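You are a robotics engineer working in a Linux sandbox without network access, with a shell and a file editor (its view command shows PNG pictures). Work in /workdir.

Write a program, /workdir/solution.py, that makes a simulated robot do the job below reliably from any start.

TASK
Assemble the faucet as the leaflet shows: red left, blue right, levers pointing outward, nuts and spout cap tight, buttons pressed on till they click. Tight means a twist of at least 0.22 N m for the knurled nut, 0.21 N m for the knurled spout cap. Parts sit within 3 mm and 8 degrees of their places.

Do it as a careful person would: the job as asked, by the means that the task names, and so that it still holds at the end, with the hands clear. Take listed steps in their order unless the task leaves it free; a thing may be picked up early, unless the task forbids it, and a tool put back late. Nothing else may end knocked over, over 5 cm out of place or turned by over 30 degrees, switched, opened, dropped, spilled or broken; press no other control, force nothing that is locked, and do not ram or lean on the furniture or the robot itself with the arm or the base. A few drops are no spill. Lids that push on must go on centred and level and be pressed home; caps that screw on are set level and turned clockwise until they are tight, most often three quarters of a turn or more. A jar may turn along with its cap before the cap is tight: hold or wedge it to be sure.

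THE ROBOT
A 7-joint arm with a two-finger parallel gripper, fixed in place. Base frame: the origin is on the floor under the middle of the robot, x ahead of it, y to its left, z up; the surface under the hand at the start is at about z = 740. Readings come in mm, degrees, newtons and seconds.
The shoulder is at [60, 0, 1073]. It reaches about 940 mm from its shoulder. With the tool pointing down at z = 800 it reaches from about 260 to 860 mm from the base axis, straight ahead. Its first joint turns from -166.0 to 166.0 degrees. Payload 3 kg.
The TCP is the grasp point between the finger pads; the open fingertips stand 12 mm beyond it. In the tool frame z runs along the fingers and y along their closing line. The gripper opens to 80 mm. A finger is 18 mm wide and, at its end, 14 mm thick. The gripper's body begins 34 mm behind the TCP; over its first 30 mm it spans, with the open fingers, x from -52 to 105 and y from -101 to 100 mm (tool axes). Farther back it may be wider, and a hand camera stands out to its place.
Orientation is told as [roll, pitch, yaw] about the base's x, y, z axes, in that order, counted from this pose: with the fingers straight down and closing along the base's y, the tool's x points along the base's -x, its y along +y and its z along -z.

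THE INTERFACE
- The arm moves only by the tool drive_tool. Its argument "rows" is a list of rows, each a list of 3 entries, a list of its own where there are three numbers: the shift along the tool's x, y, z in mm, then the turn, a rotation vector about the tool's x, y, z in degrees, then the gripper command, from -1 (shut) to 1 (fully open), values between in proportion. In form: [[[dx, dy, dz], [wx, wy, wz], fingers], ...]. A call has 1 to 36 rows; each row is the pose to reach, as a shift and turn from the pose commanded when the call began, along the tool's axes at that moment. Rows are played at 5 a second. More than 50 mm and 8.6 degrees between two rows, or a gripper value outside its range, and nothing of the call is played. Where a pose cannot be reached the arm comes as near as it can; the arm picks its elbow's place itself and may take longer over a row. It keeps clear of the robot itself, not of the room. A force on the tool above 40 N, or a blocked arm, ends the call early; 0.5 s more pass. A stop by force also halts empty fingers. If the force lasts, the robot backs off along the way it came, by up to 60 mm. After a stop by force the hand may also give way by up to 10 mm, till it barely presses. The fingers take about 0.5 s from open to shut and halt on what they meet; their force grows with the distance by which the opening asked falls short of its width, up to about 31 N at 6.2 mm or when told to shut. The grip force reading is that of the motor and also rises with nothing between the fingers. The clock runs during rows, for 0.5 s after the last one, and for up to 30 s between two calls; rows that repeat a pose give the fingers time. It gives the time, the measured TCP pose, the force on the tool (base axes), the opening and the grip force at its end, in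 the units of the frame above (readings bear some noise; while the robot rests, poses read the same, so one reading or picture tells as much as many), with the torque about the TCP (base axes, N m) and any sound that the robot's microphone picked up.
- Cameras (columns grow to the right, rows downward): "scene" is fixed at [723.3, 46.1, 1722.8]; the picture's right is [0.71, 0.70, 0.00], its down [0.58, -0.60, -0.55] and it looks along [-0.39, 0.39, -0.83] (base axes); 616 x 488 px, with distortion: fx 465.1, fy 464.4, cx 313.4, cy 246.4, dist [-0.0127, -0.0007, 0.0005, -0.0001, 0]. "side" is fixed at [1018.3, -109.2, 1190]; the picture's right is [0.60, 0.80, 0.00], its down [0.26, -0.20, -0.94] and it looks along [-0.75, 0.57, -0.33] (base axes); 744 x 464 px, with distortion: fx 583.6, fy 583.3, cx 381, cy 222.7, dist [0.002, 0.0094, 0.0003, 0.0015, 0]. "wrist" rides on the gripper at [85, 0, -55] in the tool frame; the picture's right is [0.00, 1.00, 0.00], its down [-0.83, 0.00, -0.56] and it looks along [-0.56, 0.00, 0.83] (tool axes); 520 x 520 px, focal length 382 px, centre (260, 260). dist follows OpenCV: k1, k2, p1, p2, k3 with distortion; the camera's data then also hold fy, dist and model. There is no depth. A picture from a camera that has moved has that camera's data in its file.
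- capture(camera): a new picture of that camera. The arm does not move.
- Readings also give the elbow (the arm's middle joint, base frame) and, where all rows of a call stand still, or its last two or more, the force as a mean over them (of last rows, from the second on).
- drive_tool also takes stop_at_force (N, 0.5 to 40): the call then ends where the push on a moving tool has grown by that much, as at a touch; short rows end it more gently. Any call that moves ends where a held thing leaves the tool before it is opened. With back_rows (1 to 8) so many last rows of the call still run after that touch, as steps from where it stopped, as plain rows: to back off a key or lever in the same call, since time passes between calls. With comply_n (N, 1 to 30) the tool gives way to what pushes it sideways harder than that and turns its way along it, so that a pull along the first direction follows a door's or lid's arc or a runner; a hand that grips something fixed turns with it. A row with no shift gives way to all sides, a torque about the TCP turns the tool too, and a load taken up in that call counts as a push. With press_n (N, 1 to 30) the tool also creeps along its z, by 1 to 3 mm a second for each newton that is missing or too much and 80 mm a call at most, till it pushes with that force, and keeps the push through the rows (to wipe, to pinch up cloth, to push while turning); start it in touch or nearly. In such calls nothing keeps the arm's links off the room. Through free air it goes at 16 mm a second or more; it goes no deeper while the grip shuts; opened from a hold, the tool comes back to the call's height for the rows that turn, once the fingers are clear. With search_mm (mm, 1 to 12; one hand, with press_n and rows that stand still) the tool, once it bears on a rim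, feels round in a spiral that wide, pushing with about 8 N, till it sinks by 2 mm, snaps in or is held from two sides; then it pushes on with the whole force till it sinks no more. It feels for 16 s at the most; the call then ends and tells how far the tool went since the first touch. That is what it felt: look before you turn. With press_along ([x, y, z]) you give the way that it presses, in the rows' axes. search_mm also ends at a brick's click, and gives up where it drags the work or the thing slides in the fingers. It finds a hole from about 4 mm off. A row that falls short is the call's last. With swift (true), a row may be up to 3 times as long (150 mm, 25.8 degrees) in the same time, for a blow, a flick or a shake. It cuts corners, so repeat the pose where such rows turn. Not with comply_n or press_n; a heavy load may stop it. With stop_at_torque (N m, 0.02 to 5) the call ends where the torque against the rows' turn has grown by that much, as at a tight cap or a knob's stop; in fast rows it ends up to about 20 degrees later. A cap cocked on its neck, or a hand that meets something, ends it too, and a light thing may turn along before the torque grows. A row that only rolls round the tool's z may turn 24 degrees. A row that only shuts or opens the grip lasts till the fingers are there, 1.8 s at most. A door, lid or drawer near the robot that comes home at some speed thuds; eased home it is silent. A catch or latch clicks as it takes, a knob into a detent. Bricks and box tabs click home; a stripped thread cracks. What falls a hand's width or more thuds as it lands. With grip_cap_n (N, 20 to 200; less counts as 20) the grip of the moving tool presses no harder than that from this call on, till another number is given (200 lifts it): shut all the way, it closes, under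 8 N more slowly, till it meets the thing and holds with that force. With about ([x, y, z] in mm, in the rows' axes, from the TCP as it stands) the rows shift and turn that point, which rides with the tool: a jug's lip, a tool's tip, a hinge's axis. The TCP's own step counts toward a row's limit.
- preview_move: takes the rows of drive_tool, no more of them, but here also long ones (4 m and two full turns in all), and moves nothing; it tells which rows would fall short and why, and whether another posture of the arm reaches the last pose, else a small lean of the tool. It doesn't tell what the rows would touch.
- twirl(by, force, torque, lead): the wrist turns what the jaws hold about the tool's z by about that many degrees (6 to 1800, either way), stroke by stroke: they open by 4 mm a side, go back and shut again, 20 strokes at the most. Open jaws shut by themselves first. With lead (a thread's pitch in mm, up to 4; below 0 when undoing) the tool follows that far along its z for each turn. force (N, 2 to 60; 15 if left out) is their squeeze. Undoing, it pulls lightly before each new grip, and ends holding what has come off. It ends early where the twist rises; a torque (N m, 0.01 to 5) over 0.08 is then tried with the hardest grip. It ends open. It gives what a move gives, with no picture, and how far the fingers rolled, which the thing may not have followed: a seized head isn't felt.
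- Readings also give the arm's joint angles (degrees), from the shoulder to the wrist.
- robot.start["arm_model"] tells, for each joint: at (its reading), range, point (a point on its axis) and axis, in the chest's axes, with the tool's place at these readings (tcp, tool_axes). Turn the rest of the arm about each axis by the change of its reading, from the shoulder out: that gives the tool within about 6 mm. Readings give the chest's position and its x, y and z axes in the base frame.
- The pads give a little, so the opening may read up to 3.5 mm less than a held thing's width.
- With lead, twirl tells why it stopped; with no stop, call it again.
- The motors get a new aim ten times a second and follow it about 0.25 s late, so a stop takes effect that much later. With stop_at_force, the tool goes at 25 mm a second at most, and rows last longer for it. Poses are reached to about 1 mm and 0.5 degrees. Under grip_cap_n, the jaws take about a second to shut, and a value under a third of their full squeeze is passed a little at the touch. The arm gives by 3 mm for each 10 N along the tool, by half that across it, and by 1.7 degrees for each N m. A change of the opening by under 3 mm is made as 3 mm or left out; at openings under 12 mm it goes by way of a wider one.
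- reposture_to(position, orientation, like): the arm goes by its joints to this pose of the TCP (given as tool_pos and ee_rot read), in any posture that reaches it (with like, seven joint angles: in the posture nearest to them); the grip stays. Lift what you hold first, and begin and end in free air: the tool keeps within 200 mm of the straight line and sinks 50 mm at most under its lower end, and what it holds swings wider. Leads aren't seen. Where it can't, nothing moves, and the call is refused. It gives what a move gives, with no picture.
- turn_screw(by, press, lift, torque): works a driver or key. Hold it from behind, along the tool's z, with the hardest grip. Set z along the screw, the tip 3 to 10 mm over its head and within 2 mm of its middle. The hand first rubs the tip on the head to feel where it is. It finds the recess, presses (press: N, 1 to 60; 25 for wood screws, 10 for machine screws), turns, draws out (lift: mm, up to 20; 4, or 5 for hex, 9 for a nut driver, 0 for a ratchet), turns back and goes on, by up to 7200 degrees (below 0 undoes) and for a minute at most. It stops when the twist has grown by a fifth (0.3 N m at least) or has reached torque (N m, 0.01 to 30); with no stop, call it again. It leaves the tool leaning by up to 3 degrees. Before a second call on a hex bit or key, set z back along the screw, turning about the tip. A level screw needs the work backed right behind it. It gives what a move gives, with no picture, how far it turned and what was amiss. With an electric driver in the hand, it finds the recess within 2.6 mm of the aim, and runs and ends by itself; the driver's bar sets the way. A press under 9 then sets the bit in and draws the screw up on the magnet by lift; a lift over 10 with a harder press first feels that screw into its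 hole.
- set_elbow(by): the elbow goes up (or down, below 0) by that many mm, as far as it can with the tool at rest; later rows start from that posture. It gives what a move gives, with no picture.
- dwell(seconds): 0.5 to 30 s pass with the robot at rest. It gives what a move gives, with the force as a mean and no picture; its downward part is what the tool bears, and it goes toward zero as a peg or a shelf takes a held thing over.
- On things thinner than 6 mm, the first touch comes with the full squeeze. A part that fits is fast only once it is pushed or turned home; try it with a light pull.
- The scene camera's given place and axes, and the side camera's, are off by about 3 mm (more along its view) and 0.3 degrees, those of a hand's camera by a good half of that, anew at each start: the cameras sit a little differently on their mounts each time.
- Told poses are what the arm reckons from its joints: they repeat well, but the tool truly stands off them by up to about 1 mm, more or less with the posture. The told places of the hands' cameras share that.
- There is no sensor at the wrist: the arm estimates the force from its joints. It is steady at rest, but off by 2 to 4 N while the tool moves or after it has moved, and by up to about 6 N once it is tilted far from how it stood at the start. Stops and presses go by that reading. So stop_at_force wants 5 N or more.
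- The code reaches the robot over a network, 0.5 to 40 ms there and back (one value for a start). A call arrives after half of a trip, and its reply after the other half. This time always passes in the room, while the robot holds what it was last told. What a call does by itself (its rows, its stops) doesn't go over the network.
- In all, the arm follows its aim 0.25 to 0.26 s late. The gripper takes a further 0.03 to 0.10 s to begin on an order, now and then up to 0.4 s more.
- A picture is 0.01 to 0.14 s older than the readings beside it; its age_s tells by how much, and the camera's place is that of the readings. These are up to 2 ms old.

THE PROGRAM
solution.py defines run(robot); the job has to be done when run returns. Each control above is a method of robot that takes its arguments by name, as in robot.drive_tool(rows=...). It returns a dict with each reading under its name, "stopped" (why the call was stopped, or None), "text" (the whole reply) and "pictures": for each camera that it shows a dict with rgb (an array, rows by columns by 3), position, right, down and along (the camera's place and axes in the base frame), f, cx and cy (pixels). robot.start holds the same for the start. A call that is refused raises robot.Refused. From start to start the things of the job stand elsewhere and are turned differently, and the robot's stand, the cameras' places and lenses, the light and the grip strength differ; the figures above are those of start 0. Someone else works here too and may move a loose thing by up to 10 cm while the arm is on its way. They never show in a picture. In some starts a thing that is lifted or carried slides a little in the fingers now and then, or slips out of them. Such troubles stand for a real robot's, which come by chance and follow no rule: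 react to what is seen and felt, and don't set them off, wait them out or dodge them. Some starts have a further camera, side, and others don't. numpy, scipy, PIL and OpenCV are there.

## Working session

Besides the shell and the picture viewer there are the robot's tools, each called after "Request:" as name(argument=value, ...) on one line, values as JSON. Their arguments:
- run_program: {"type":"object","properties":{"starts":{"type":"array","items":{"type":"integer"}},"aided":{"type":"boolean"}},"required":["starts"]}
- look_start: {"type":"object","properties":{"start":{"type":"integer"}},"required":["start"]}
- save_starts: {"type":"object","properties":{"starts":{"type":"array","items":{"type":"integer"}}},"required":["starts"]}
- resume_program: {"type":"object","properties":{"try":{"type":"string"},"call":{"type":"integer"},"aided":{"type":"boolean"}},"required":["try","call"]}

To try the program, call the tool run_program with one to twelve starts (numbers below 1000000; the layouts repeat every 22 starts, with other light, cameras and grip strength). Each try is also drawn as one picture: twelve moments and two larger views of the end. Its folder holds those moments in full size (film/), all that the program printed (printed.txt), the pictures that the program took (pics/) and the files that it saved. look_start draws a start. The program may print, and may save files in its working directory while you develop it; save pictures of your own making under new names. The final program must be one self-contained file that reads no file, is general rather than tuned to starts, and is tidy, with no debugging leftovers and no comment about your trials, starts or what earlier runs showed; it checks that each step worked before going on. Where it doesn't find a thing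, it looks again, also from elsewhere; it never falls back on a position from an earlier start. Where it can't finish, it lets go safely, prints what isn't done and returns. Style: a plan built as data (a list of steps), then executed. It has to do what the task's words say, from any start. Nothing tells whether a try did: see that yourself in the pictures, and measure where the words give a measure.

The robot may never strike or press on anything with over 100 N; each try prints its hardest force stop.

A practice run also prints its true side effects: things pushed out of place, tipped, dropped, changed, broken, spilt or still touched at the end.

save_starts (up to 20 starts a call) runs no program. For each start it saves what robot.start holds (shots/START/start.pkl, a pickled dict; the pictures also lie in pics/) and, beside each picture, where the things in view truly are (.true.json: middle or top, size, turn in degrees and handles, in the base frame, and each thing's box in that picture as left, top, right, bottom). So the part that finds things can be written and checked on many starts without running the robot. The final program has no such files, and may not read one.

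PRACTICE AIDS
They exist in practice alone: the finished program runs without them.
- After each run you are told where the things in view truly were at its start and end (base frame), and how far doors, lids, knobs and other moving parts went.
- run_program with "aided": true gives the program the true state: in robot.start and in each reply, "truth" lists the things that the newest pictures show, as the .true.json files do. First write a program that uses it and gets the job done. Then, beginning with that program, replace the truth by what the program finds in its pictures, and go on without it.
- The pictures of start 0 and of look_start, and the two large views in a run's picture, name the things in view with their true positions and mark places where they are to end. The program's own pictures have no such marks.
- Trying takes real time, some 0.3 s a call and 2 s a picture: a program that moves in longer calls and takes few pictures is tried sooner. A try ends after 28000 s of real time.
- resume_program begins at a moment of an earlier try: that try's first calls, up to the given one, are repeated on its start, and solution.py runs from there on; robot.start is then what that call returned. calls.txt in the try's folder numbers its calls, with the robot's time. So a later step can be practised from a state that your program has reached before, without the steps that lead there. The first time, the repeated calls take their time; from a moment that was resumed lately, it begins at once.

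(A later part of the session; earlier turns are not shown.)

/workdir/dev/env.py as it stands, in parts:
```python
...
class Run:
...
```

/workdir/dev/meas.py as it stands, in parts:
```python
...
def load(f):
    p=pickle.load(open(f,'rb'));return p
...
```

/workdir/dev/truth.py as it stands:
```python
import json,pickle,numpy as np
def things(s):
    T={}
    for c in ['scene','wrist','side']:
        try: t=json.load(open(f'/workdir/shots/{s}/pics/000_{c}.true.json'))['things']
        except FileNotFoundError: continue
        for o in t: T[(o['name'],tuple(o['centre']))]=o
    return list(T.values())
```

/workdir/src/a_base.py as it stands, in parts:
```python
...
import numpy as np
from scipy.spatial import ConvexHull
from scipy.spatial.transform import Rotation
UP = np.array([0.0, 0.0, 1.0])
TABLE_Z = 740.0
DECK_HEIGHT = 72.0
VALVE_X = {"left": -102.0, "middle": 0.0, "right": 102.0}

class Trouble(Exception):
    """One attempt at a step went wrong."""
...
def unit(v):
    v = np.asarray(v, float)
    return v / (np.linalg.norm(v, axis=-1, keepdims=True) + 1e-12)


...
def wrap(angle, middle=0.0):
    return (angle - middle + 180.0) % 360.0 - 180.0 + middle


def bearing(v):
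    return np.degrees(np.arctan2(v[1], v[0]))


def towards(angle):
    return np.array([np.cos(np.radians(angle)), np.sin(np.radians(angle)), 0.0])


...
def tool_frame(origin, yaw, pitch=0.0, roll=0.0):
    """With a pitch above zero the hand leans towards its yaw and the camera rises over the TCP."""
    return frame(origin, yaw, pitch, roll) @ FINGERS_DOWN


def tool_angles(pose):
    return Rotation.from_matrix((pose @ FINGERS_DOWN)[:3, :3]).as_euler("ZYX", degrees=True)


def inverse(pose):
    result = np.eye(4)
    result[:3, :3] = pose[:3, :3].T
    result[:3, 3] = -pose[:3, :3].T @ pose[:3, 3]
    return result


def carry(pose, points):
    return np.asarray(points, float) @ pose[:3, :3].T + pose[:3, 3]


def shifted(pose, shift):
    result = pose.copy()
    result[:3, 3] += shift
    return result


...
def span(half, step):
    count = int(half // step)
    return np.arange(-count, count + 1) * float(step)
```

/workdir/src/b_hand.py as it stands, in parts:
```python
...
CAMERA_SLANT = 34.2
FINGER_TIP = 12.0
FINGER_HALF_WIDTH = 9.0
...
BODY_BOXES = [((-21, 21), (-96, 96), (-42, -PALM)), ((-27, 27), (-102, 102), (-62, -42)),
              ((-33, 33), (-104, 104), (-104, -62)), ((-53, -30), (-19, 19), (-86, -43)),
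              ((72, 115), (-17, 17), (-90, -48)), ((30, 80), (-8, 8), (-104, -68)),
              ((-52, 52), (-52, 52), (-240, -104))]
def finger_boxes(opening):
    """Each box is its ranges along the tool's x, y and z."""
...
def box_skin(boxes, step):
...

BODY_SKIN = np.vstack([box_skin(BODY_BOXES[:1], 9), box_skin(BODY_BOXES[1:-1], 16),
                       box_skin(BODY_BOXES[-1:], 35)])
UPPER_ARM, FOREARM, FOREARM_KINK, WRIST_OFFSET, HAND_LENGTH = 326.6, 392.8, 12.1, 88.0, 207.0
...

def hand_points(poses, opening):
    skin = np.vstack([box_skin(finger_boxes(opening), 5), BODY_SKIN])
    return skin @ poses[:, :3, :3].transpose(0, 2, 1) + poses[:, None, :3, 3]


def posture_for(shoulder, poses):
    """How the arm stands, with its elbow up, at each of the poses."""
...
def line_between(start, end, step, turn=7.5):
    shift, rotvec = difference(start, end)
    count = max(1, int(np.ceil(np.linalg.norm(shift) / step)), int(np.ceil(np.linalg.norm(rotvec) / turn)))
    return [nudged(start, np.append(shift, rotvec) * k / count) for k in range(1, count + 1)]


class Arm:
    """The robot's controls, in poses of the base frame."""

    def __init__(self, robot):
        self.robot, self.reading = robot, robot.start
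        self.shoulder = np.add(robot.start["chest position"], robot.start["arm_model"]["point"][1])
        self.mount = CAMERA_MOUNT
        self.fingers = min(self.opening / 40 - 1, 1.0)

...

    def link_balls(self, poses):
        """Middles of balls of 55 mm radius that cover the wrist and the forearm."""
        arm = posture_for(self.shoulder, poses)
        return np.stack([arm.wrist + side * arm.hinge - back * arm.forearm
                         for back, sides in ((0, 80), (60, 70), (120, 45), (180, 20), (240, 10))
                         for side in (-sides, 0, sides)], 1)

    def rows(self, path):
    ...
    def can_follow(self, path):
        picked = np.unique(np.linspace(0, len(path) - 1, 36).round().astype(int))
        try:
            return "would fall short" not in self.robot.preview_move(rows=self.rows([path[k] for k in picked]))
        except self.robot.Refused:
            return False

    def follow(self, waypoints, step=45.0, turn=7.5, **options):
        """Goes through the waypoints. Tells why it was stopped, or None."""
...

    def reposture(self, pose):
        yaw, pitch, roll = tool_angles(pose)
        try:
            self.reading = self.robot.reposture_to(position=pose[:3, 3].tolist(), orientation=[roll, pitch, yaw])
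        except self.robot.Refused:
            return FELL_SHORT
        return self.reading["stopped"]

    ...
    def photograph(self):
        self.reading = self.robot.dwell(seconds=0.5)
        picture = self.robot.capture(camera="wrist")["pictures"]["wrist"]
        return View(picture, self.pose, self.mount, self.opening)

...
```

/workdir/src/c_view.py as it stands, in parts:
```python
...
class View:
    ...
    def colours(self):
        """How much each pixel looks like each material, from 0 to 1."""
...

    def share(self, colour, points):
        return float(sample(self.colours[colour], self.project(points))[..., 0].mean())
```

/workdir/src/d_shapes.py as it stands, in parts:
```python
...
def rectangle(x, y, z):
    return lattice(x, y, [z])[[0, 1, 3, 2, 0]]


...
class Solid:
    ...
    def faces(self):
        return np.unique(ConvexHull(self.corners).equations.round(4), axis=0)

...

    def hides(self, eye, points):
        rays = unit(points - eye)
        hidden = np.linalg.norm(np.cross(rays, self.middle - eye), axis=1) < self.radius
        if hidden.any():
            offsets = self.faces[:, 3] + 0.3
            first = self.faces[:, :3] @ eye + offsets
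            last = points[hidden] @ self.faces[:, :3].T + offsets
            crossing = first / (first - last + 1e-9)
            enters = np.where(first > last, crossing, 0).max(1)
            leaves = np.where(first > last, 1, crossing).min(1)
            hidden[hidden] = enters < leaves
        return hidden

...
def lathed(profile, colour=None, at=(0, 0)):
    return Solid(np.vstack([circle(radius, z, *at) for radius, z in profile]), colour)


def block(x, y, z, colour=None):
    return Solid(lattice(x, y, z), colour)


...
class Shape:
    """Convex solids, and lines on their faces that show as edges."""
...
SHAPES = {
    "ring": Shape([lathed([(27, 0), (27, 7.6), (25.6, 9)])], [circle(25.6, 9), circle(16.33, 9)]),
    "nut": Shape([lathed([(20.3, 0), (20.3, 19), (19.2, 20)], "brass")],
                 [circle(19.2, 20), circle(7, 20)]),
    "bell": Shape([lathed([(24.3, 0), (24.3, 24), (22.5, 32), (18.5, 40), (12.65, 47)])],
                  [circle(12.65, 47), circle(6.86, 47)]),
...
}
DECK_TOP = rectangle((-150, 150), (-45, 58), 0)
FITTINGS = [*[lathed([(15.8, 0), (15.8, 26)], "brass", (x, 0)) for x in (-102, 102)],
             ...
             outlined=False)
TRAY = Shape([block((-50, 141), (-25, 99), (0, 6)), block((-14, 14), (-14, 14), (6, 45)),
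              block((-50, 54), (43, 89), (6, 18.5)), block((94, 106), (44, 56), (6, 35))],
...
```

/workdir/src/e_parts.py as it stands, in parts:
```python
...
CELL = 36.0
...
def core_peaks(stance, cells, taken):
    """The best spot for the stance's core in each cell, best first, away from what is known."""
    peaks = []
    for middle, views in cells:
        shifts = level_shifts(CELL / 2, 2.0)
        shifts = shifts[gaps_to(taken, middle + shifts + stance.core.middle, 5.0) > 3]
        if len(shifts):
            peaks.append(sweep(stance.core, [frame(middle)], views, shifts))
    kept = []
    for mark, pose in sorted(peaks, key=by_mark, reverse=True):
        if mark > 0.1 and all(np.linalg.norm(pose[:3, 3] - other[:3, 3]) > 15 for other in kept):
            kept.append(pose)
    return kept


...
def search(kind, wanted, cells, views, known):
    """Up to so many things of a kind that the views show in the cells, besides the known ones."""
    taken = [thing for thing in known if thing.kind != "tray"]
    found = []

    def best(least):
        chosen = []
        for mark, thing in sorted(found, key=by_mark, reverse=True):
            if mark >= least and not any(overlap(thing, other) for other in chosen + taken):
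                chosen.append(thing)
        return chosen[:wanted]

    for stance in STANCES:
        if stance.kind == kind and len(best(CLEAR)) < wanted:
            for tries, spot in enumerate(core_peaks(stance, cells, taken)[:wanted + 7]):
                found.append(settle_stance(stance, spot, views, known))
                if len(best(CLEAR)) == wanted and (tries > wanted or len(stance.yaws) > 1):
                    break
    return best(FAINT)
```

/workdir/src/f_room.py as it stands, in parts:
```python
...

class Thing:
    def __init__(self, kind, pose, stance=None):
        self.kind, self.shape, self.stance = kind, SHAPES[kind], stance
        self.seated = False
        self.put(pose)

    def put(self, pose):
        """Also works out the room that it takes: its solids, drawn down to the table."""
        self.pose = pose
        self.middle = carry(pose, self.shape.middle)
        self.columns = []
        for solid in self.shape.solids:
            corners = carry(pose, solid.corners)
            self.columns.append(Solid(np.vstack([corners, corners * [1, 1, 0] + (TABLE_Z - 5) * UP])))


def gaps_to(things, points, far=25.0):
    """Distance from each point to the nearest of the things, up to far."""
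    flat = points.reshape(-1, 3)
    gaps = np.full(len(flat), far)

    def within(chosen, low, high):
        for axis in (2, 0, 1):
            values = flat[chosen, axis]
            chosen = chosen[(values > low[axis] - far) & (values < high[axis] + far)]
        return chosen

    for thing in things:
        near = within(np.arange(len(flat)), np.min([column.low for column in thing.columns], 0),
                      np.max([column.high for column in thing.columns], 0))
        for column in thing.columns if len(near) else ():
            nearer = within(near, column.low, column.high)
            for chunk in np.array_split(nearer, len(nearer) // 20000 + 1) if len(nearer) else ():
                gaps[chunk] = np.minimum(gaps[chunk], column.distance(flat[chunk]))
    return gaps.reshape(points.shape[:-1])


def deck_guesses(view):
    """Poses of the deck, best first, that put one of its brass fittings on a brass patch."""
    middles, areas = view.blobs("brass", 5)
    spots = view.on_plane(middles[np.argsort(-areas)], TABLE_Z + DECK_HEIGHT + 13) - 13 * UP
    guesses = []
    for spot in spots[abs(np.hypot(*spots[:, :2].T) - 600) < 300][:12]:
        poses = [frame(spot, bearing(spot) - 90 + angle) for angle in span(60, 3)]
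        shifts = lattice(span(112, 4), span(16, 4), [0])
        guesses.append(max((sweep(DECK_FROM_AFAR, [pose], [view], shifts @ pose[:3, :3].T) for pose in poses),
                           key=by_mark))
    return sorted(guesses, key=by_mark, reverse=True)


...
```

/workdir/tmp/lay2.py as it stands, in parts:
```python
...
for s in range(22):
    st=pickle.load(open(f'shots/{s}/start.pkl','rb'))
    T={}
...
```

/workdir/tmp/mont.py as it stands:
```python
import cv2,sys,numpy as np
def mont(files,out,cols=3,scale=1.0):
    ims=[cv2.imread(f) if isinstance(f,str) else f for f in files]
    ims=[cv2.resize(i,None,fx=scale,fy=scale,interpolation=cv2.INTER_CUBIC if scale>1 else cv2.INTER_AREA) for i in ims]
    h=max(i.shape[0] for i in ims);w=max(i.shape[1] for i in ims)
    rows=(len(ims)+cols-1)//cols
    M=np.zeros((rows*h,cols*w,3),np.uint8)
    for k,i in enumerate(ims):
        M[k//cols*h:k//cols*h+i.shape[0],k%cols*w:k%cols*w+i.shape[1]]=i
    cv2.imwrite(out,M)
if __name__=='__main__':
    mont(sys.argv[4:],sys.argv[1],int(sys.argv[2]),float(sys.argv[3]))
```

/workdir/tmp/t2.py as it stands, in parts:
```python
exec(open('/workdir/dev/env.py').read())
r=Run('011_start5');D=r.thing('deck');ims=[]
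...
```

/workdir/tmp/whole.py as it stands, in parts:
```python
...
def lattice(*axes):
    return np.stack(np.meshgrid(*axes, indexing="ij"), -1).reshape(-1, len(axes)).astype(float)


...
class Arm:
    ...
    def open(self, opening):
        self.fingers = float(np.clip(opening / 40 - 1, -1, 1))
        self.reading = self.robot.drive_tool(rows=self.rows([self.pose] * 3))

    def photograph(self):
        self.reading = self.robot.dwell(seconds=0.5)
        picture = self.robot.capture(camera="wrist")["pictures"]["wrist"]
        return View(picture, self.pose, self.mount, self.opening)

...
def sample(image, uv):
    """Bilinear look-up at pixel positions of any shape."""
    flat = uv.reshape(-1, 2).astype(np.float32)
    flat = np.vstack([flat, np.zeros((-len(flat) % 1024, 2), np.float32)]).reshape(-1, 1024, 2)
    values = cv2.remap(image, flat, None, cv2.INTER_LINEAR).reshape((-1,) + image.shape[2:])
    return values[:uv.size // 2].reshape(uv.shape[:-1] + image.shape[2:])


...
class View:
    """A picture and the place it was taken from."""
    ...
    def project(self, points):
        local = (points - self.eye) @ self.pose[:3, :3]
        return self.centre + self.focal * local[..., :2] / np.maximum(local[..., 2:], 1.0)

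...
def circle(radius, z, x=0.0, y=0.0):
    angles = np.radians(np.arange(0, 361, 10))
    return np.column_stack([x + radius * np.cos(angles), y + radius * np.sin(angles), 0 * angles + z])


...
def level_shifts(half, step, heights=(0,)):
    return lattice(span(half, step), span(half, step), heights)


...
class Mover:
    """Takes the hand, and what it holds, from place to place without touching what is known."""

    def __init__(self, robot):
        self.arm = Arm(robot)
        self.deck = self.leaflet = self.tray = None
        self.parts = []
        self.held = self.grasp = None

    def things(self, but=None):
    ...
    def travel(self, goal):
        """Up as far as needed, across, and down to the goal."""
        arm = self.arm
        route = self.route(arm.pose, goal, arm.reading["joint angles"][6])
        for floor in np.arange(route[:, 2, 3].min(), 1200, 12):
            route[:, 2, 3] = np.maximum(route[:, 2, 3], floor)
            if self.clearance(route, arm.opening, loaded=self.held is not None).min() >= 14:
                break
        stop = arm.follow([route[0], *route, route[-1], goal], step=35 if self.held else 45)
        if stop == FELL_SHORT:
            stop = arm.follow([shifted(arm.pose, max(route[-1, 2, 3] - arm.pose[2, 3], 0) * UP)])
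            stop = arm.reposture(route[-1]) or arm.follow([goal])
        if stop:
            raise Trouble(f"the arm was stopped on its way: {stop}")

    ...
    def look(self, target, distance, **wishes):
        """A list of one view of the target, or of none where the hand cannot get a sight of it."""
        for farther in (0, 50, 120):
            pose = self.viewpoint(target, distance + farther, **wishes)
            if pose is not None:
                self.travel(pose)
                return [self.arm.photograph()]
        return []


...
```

View /workdir/tmp/a.png

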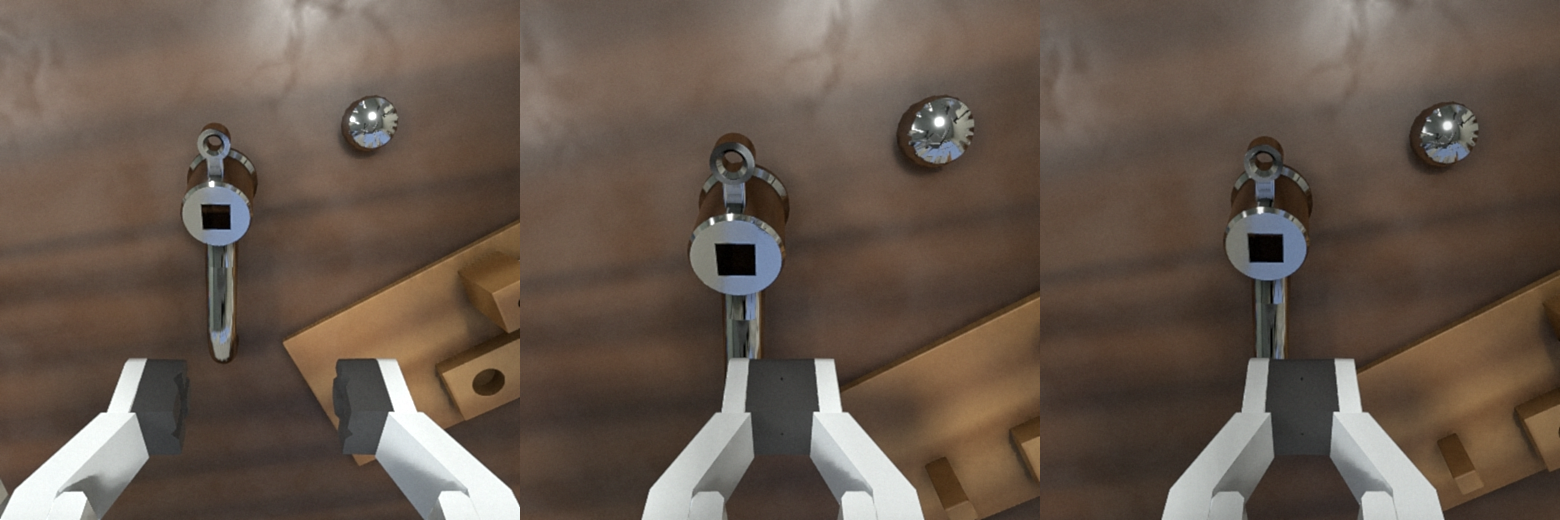

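```bash
cd /workdir; cat > tmp/t.py <<'E'
exec(open('/workdir/dev/env.py').read())
from truth import things
ims=[]
for s in (0,5,12,13,16,19,1,17):
    S=pickle.load(open(f'shots/{s}/start.pkl','rb'));v=View(S['pictures']['scene'])
    g=lattice(np.arange(1250,149,-4),np.arange(-700,1101,4));P=np.column_stack([g[:,1],g[:,0],0*g[:,0]+740]).reshape(-1,451,3)
    im=np.ascontiguousarray(sample(v.rgb,v.project(P))[...,::-1])
    for x in range(-600,1101,200): cv2.putText(im,str(x),((x+700)//4-10,272),0,0.3,(0,255,255));cv2.line(im,((x+700)//4,0),((x+700)//4,8),(0,255,255))
    for y in range(200,1201,200): cv2.putText(im,str(y),(0,(1250-y)//4+3),0,0.3,(0,255,255))
    for o in things(s): cv2.circle(im,(int(o['centre'][0]+700)//4,int(1250-o['centre'][1])//4),3,(0,255,0),1)
    cv2.putText(im,str(s),(30,20),0,0.6,(0,0,255),2);ims.append(im)
mont(ims,'tmp/a.png',3)
E
OMP_NUM_THREADS=1 python3 tmp/t.py
```

```text
(no output)
```

View /workdir/tmp/a.png

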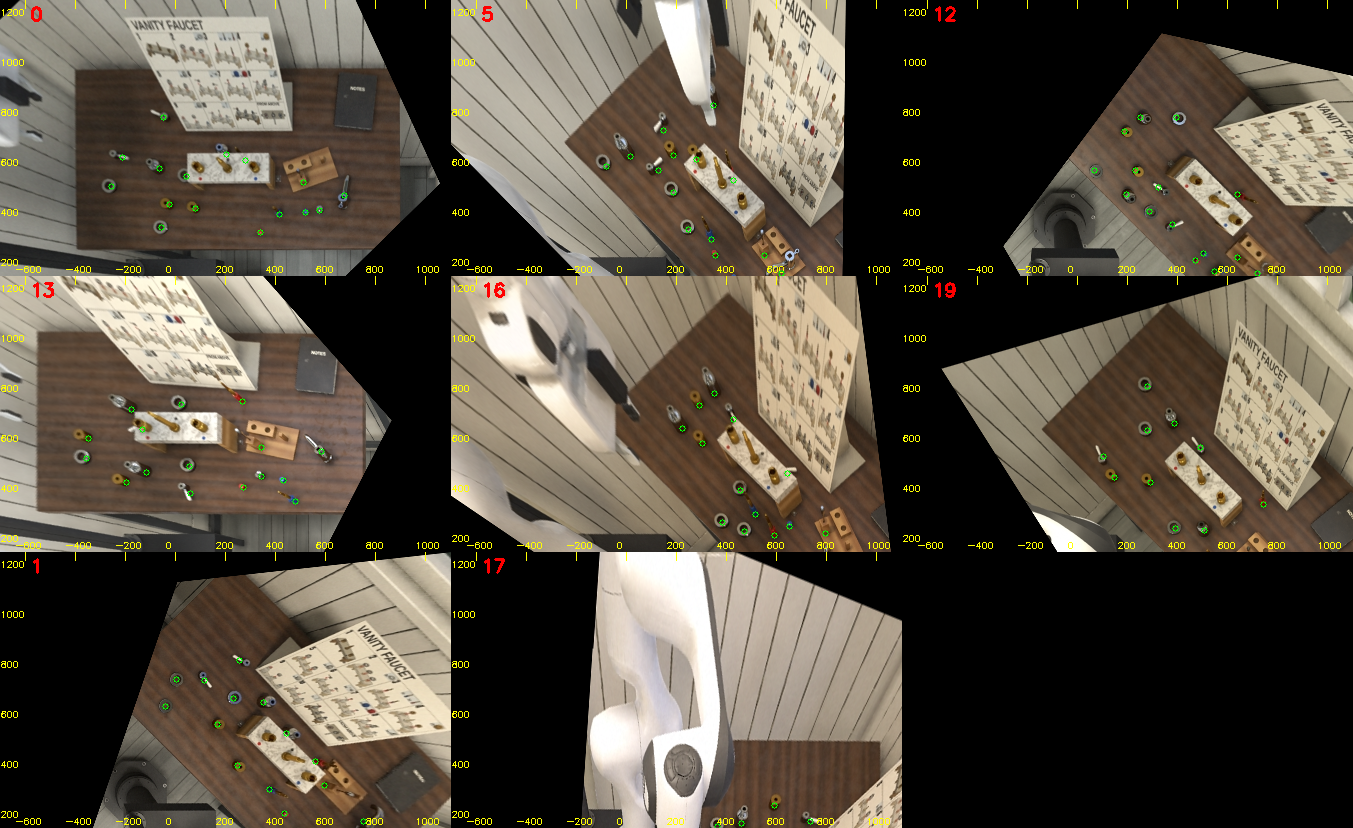

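```bash
cd /workdir; python3 - <<'E'
import re
def sub(f,a,b):
    s=open(f).read(); assert a in s,(f,a); open(f,'w').write(s.replace(a,b))
# deck model
s=open('src/d_shapes.py').read()
i=s.index('DECK_TOP = rectangle');j=s.index('TRAY = Shape')
s=s[:i]+'''DECK_X, DECK_Y = (-150.2, 150.2), (-45.3, 58.4)
DECK_TOP = rectangle(DECK_X, DECK_Y, 0)
FITTINGS = [*[lathed([(16, 0), (16, 24.2)], "brass", (x, 0)) for x in (-VALVE_X, VALVE_X)],
            lathed([(16, 0), (16, 6.8)]), block((-7, 7), (-7, 7), (7, 52), "brass"), lathed([(5.9, 52), (5.9, 68)])]
DECK_FROM_AFAR = Shape([block(DECK_X, DECK_Y, (-1, 0), "pale"), *FITTINGS], [DECK_TOP], outlined=False)
DOTS = {"red": (-VALVE_X, -36), "blue": (VALVE_X, -36)}
DECK = Shape([block(DECK_X, DECK_Y, (-DECK_HEIGHT, 0)), *FITTINGS,
              *[lathed([(6.25, 0), (6.25, 0.1)], colour, at) for colour, at in DOTS.items()]],
             [DECK_TOP, *[circle(6.25, 0.1, *at) for at in DOTS.values()], circle(5.45, 0, 0, 35), circle(5.9, 67.9),
              *[circle(radius, z, x) for radius, z in ((15.37, 25.9), (10.53, 24.4)) for x in (-VALVE_X, VALVE_X)]],
             outlined=False)
'''+s[j:]
s=s.replace('''    def hides(self, eye, points):
        rays''','''    def tops(self, pose, spots):
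        """Height of its top over each spot (x, y), and 0 beside it."""
        normals = self.faces[:, :3] @ pose[:3, :3].T
        room = normals @ pose[:3, 3] - self.faces[:, 3] - spots @ normals[:, :2].T
        upper = normals[:, 2] > 1e-3
        tops = (room[:, upper] / normals[upper, 2]).min(1)
        return np.where((room - tops[:, None] * normals[:, 2] > -0.5).all(1), tops, 0)

    def hides(self, eye, points):
        rays''')
open('src/d_shapes.py','w').write(s)
sub('src/a_base.py','VALVE_X = {"left": -102.0, "middle": 0.0, "right": 102.0}','VALVE_X = 102.0')
sub('src/c_view.py','''

    def share(self, colour, points):
        return float(sample(self.colours[colour], self.project(points))[..., 0].mean())
''','\n')
s=open('src/f_room.py').read()
i=s.index('class Thing');j=s.index('def deck_guesses')
s=s[:i]+'''class Thing:
    def __init__(self, kind, pose, stance=None):
        self.kind, self.shape, self.stance = kind, SHAPES[kind], stance
        self.seated = False
        self.put(pose)

    def put(self, pose):
        self.pose, self.middle = pose, carry(pose, self.shape.middle)
        corners = carry(pose, self.shape.corners)
        self.low, self.high = corners.min(0), corners.max(0)
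        self.patches = {}

    def patch(self, margin):
        """Its heights on a millimetre grid, widened by the margin, and the grid's first corner."""
        corner = np.floor(self.low[:2]).astype(int) - margin - 1
        if margin not in self.patches and margin:
            disk = cv2.getStructuringElement(cv2.MORPH_ELLIPSE, (2 * margin + 1,) * 2)
            self.patches[margin] = cv2.dilate(np.pad(self.patch(0)[0], margin), disk)
        elif margin not in self.patches:
            heights = np.zeros(np.ceil(self.high[:2]).astype(int) + 2 - corner, np.float32)
            for solid in self.shape.solids:
                cells = carry(self.pose, solid.corners)[:, :2] - corner
                i, j = lattice(*map(np.arange, cells.min(0).astype(int), cells.max(0) + 1)).astype(int).T
                heights[i, j] = np.maximum(heights[i, j], solid.tops(self.pose, corner + np.column_stack([i, j])))
            self.patches[0] = heights
        return self.patches[margin], corner


class Relief:
    """How high the things stand, seen from above and widened by a margin."""
    HALF = 1500

    def __init__(self, things, margin, floor=TABLE_Z):
        self.floor = floor
        self.heights = np.zeros((2 * self.HALF,) * 2, np.float32)
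        for thing in things:
            patch, (i, j) = thing.patch(margin)
            window = self.heights[i + self.HALF:, j + self.HALF:][:patch.shape[0], :patch.shape[1]]
            np.maximum(window, patch[:window.shape[0], :window.shape[1]], out=window)

    def depth(self, points):
        """How far each point lies under it."""
        cells = np.clip(points[..., :2] + self.HALF + 0.5, 0, 2 * self.HALF - 1).astype(int)
        return np.maximum(self.heights[cells[..., 0], cells[..., 1]], self.floor) - points[..., 2]


'''+s[j:]
open('src/f_room.py','w').write(s)
sub('src/e_parts.py','''    peaks = []
    for middle, views in cells:
        shifts = level_shifts(CELL / 2, 2.0)
        shifts = shifts[gaps_to(taken, middle + shifts + stance.core.middle, 5.0) > 3]''','''    peaks, relief = [], Relief(taken, 3)
    for middle, views in cells:
        shifts = level_shifts(CELL / 2, 2.0)
        shifts = shifts[relief.depth(middle + shifts + stance.core.middle) < -3]''')
sub('src/e_parts.py','''    taken = [thing for thing in known if thing.kind != "tray"]''','''    taken = [thing for thing in known if "tray" not in (kind, thing.kind) or thing.kind in ("deck", "leaflet")]''')
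sub('src/b_hand.py','''BODY_SKIN = np.vstack([box_skin(BODY_BOXES[:1], 9), box_skin(BODY_BOXES[1:-1], 16),
                       box_skin(BODY_BOXES[-1:], 35)])''','''BODY_SKIN = np.vstack([box_skin(BODY_BOXES[:1], 7), box_skin(BODY_BOXES[1:-1], 11),
                       box_skin(BODY_BOXES[-1:], 26)])
LINK_SKIN = 55 * np.vstack([-UP, *[np.cos(dip) * towards(angle) - np.sin(dip) * UP
                                   for dip in (0, np.pi / 4) for angle in range(0, 360, 45)]])''')
sub('src/b_hand.py','''def hand_points(poses, opening):
    skin = np.vstack([box_skin(finger_boxes(opening), 5), BODY_SKIN])
    return skin @ poses[:, :3, :3].transpose(0, 2, 1) + poses[:, None, :3, 3]
''','''def riding(poses, points):
    return points @ poses[:, :3, :3].transpose(0, 2, 1) + poses[:, None, :3, 3]


def finger_reach(pitch):
    """How far the fingers' lowest corners lie under the TCP."""
    return FINGER_TIP * np.cos(np.radians(pitch)) + FINGER_HALF_WIDTH * abs(np.sin(np.radians(pitch)))
''')
sub('src/b_hand.py','''    def link_balls(self, poses):
        """Middles of balls of 55 mm radius that cover the wrist and the forearm."""
        arm = posture_for(self.shoulder, poses)
        return np.stack([arm.wrist + side * arm.hinge - back * arm.forearm
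                         for back, sides in ((0, 80), (60, 70), (120, 45), (180, 20), (240, 10))
                         for side in (-sides, 0, sides)], 1)
''','''    def link_points(self, poses):
        """Points on the undersides of balls that cover the wrist and the forearm."""
        arm = posture_for(self.shoulder, poses)
        return np.concatenate([(arm.wrist + side * arm.hinge - back * arm.forearm)[:, None] + LINK_SKIN
                               for back, sides in ((0, 80), (60, 70), (120, 45), (180, 20), (240, 10))
                               for side in (-sides, 0, sides)], 1)
''')
E
cat > src/g_move.py <<'E'
# ---------------------------------------------------------------------------- moving and looking

TALLEST_LOOSE = TABLE_Z + 90


class Mover:
    """Takes the hand, and what it holds, from place to place without touching what is known."""

    def __init__(self, robot):
        self.arm = Arm(robot)
        self.deck = self.leaflet = None
        self.loose = []
        self.held = self.grasp = None

    def things(self, but=None):
        return [thing for thing in (self.deck, self.leaflet, *self.loose) if thing not in (None, but, self.held)]

    def rise(self, poses, opening, margin, but=None, floor=TABLE_Z, load=None):
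        """How far each pose has to rise for the arm to pass over the things, widened by the margin."""
        relief = Relief(self.things(but), margin, floor)
        depths = [relief.depth(riding(poses, box_skin(finger_boxes(opening), 5))),
                  relief.depth(riding(poses, BODY_SKIN)) + 2,
                  Relief(self.things(but), 22).depth(self.arm.link_points(poses)) + 5]
        if load is not None:
            depths.append(relief.depth(riding(poses, load)))
        return np.concatenate(depths, 1).max(1)

    def routes(self, goal):
        """Ways to the goal, the easiest first, that turn as the last joint allows."""
        start, shoulder = self.arm.pose, self.arm.shoulder
        first, last = tool_angles(start), tool_angles(goal)
        swing = wrap(bearing(goal[:3, 3] - shoulder) - bearing(start[:3, 3] - shoulder))
        unwinding = self.arm.reading["joint angles"][6] - posture_for(shoulder, goal[None]).twist[0]
        last[0] = wrap(last[0], first[0] + swing + unwinding)
        count = int(max(np.linalg.norm(goal[:3, 3] - start[:3, 3]) / 20, np.abs(last - first).max() / 6)) + 2
        routes = []
        for ease in (0.0, 0.4, 0.8):
            route = []
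            for share in np.linspace(0, 1, count):
                origin = start[:3, 3] + share * (goal[:3, 3] - start[:3, 3])
                angles = first + share * (last - first)
                pull = ease * np.sin(np.pi * share)
                outward = (origin - shoulder) * [1, 1, 0]
                route.append(tool_frame(origin + pull * (540 * unit(outward) - outward),
                                        angles[0], *(1 - pull) * angles[1:]))
            routes.append(self.raised(np.array(route)))
        return sorted(routes, key=lambda poses: max(self.arm.strain(poses).max(), 0.5))

    def raised(self, route):
        """The route, as high as it has to be, with one rise and one fall."""
        load = carry(inverse(self.grasp), self.held.shape.corners[::3]) if self.held else None
        needed = route[:, 2, 3] + np.maximum(self.rise(route, self.arm.opening, 22, None, TALLEST_LOOSE, load) + 12, 0)
        route[:, 2, 3] = np.minimum(np.maximum.accumulate(needed), np.maximum.accumulate(needed[::-1])[::-1])
        route[:, 2, 3] = maximum_filter1d(route[:, 2, 3], 7)
        return route

    def way_to(self, goal, then=()):
        """Waypoints to the goal, if the arm can follow them and then the further poses."""
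        for route in self.routes(goal)[:2]:
            way = [route[0], *thinned(route), route[-1], goal]
            if self.arm.can_follow(way + list(then)):
                return way
        return None

    def go(self, way):
        stop = self.arm.follow(way, step=35 if self.held else 45)
        if stop:
            raise Trouble(f"the arm was stopped on its way: {stop}")

    def go_to_one_of(self, goals, then=lambda index: ()):
        """Goes to the first goal that the arm can reach, if need be from a fresh posture, and tells which."""
        for fresh in (False, True):
            if fresh and len(goals):
                self.refresh_posture(goals[0])
            for index, goal in enumerate(goals):
                way = self.way_to(goal, then(index))
                if way:
                    self.go(way)
                    return index
        return None

    def rise_to(self, height):
        self.arm.follow([shifted(self.arm.pose, max(height - self.arm.pose[2, 3], 0) * UP)], step=35)

    def refresh_posture(self, goal):
        """Goes by the joints to an easy pose, high up and facing the goal."""
        azimuth = float(np.clip(bearing(goal[:3, 3] - self.arm.shoulder), -100, 100))
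        self.rise_to(1120)
        origin = self.arm.shoulder + 460 * towards(azimuth) + 50 * UP
        self.arm.reposture(tool_frame(origin, azimuth), like=[azimuth, -10, 0, 110, 0, 80, -45])

    def viewpoints(self, target, distance, slants=(0, 12, 24, 36), liked=0.0, yaws=span(179, 15), but=None):
        """The easiest poses from which the wrist camera has the target in the middle of its picture."""
        choices = lattice(yaws, slants)
        poses = np.array([tool_frame((0, 0, 0), yaw, CAMERA_SLANT - slant) for yaw, slant in choices])
        cameras = poses @ self.arm.mount
        eyes = target - distance * cameras[:, :3, 2]
        poses[:, :3, 3] = eyes - cameras[:, :3, 3]
        strain = self.arm.strain(poses)
        twist = posture_for(self.arm.shoulder, poses).twist - self.arm.reading["joint angles"][6]
        cost = 3 * strain + abs(choices[:, 1] - liked) / 15 + abs(twist) / 120
        free = (strain < 0.8) & (self.rise(poses, 80.0, 14) < -12)
        around = target + lattice([-12, 12], [-12, 12], [0])
        found = []
        for index in np.argsort(cost):
            if free[index] and len(found) < 3 and not any(
                    thing.shape.hides(thing.pose, eyes[index], around).any() for thing in self.things(but)):
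                found.append(poses[index])
        return found

    def look(self, target, distance, **wishes):
        """A list of one view of the target, or of none where the hand cannot get a sight of it."""
        for farther in (0, 50, 120):
            if self.go_to_one_of(self.viewpoints(target, distance + farther, **wishes)) is not None:
                return [self.arm.photograph()]
        return []
E
python3 - <<'E'
import os;os.chdir('/workdir')
def sub(f,a,b):
    s=open(f).read(); assert a in s,(f,a); open(f,'w').write(s.replace(a,b))
sub('src/a_base.py','from scipy.spatial import ConvexHull','from scipy.ndimage import maximum_filter1d\nfrom scipy.spatial import ConvexHull')
sub('src/b_hand.py','''class Arm:''','''def thinned(path, step=35.0, turn=7.5):
    """As few of the poses as keep within one row of each other."""
    kept = [path[0]]
    for pose, following in zip(path[1:], path[2:]):
        if len(line_between(kept[-1], following, step, turn)) > 1:
            kept.append(pose)
    return kept + [path[-1]]


class Arm:''')
sub('src/b_hand.py','''    def reposture(self, pose):
        yaw, pitch, roll = tool_angles(pose)
        try:
            self.reading = self.robot.reposture_to(position=pose[:3, 3].tolist(), orientation=[roll, pitch, yaw])
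''','''    def reposture(self, pose, like):
        yaw, pitch, roll = tool_angles(pose)
        try:
            self.reading = self.robot.reposture_to(position=pose[:3, 3].tolist(), orientation=[roll, pitch, yaw],
                                                   like=like)
''')
E
cat > tmp/t.py <<'E'
exec(open('/workdir/dev/env.py').read())
r=Run('012_start50');print(r.L['preview']);print(r.L['start'].keys());print(r.L['start']['arm_model'])
for k,(n,kw,e) in enumerate(r.calls[:40:3]): print(n,e.get('joint angles'),e.get('tool_pos'),e.get('ee_rot'),round(e['real'],2))
E
OMP_NUM_THREADS=1 python3 tmp/t.py | cut -c1-900
```

```text
{'stopped': None, 'text': 'would fall short: row 2 (row 2: the arm is stretched; short by 1229.0 mm and 0.0 degrees; no clear posture reaches the last pose from here)', 'would fall short': 'row 2 (row 2: the arm is stretched; short by 1229.0 mm and 0.0 degrees; no clear posture reaches the last pose from here)', 'truth': [{'name': 'base ring', 'centre': [390.0, -3.0, 744.0], 'size': [54.0, 54.0, 9.0], 'yaw': -75.0, 'tilt': 0, 'foot_top_z': [740.0, 749.0]}, {'name': 'base ring', 'centre': [434.0, 443.0, 744.0], 'size': [54.0, 54.0, 9.0], 'yaw': -17.0, 'tilt': 0, 'foot_top_z': [740.0, 749.0]}, {'name': 'base ring', 'centre': [423.0, 358.0, 744.0], 'size': [54.0, 54.0, 9.0], 'yaw': 75.0, 'tilt': 0, 'foot_top_z': [740.0, 749.0]}, {'name': 'red cartridge', 'centre': [678.0, -16.0, 780.0], 'size': [20.0, 30.0, 80.0], 'yaw': -55.0, 'tilt': 0, 'foot_top_z': [740.0, 820.0]}, {'name': 'bell cover'
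dict_keys(['stopped', 'text', 'clock', 'tool_pos', 'ee_rot', 'force', 'torque', 'opening', 'grip_force', 'joint angles', 'elbow', 'chest position', 'chest axes', 'truth', 'arm_model'])
{'at': [-15.61, -22.1, -8.82, 133.46, -3.55, 68.43, -22.48], 'range': [[-164.0, 164.0], [-99.0, 99.0], [-164.0, 164.0], [6.0, 174.0], [-164.0, 164.0], [-33.0, 179.0], [-209.0, 119.0]], 'point': [[60.0, 0.0, 0.0], [60.0, 0.0, 0.0], [-54.5, 32.0, 292.8], [14.8, -0.5, 323.5], [370.8, -153.4, 259.0], [370.8, -153.4, 259.0], [452.2, -187.0, 152.0]], 'axis': [[0.0, 0.0, 1.0], [0.2691, 0.9631, 0.0], [-0.3624, 0.1013, 0.9265], [0.4027, 0.9135, 0.0577], [0.8594, -0.3557, -0.3674], [0.3824, 0.924, 0.0001], [0.0003, 0.0, -1.0]], 'slides': [False, False, False, False, False, False, False], 'tcp': [452.2, -187.0, 52.0], 'tool_axes': [[-1.0, 0.0002, -0.0003], [0.0002, 1.0, 0.0], [0.0003, 0.0, -1.0]]}
drive_tool [1.8, 21.5, 7.3, 81.0, -15.0, 109.7, -21.8] [613.6, 22.6, 1118.2] [0.1, 34.3, 30.2] 1.45
capture None None None 0.63
capture None None None 0.45
capture None None None 0.67
capture None None None 0.69
capture None None None 0.45
capture None None None 0.44
capture None None None 0.48
capture None None None 0.42
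capture None None None 0.42
capture None None None 0.42
capture None None None 0.46
capture None None None 0.4
capture None None None 0.45
```

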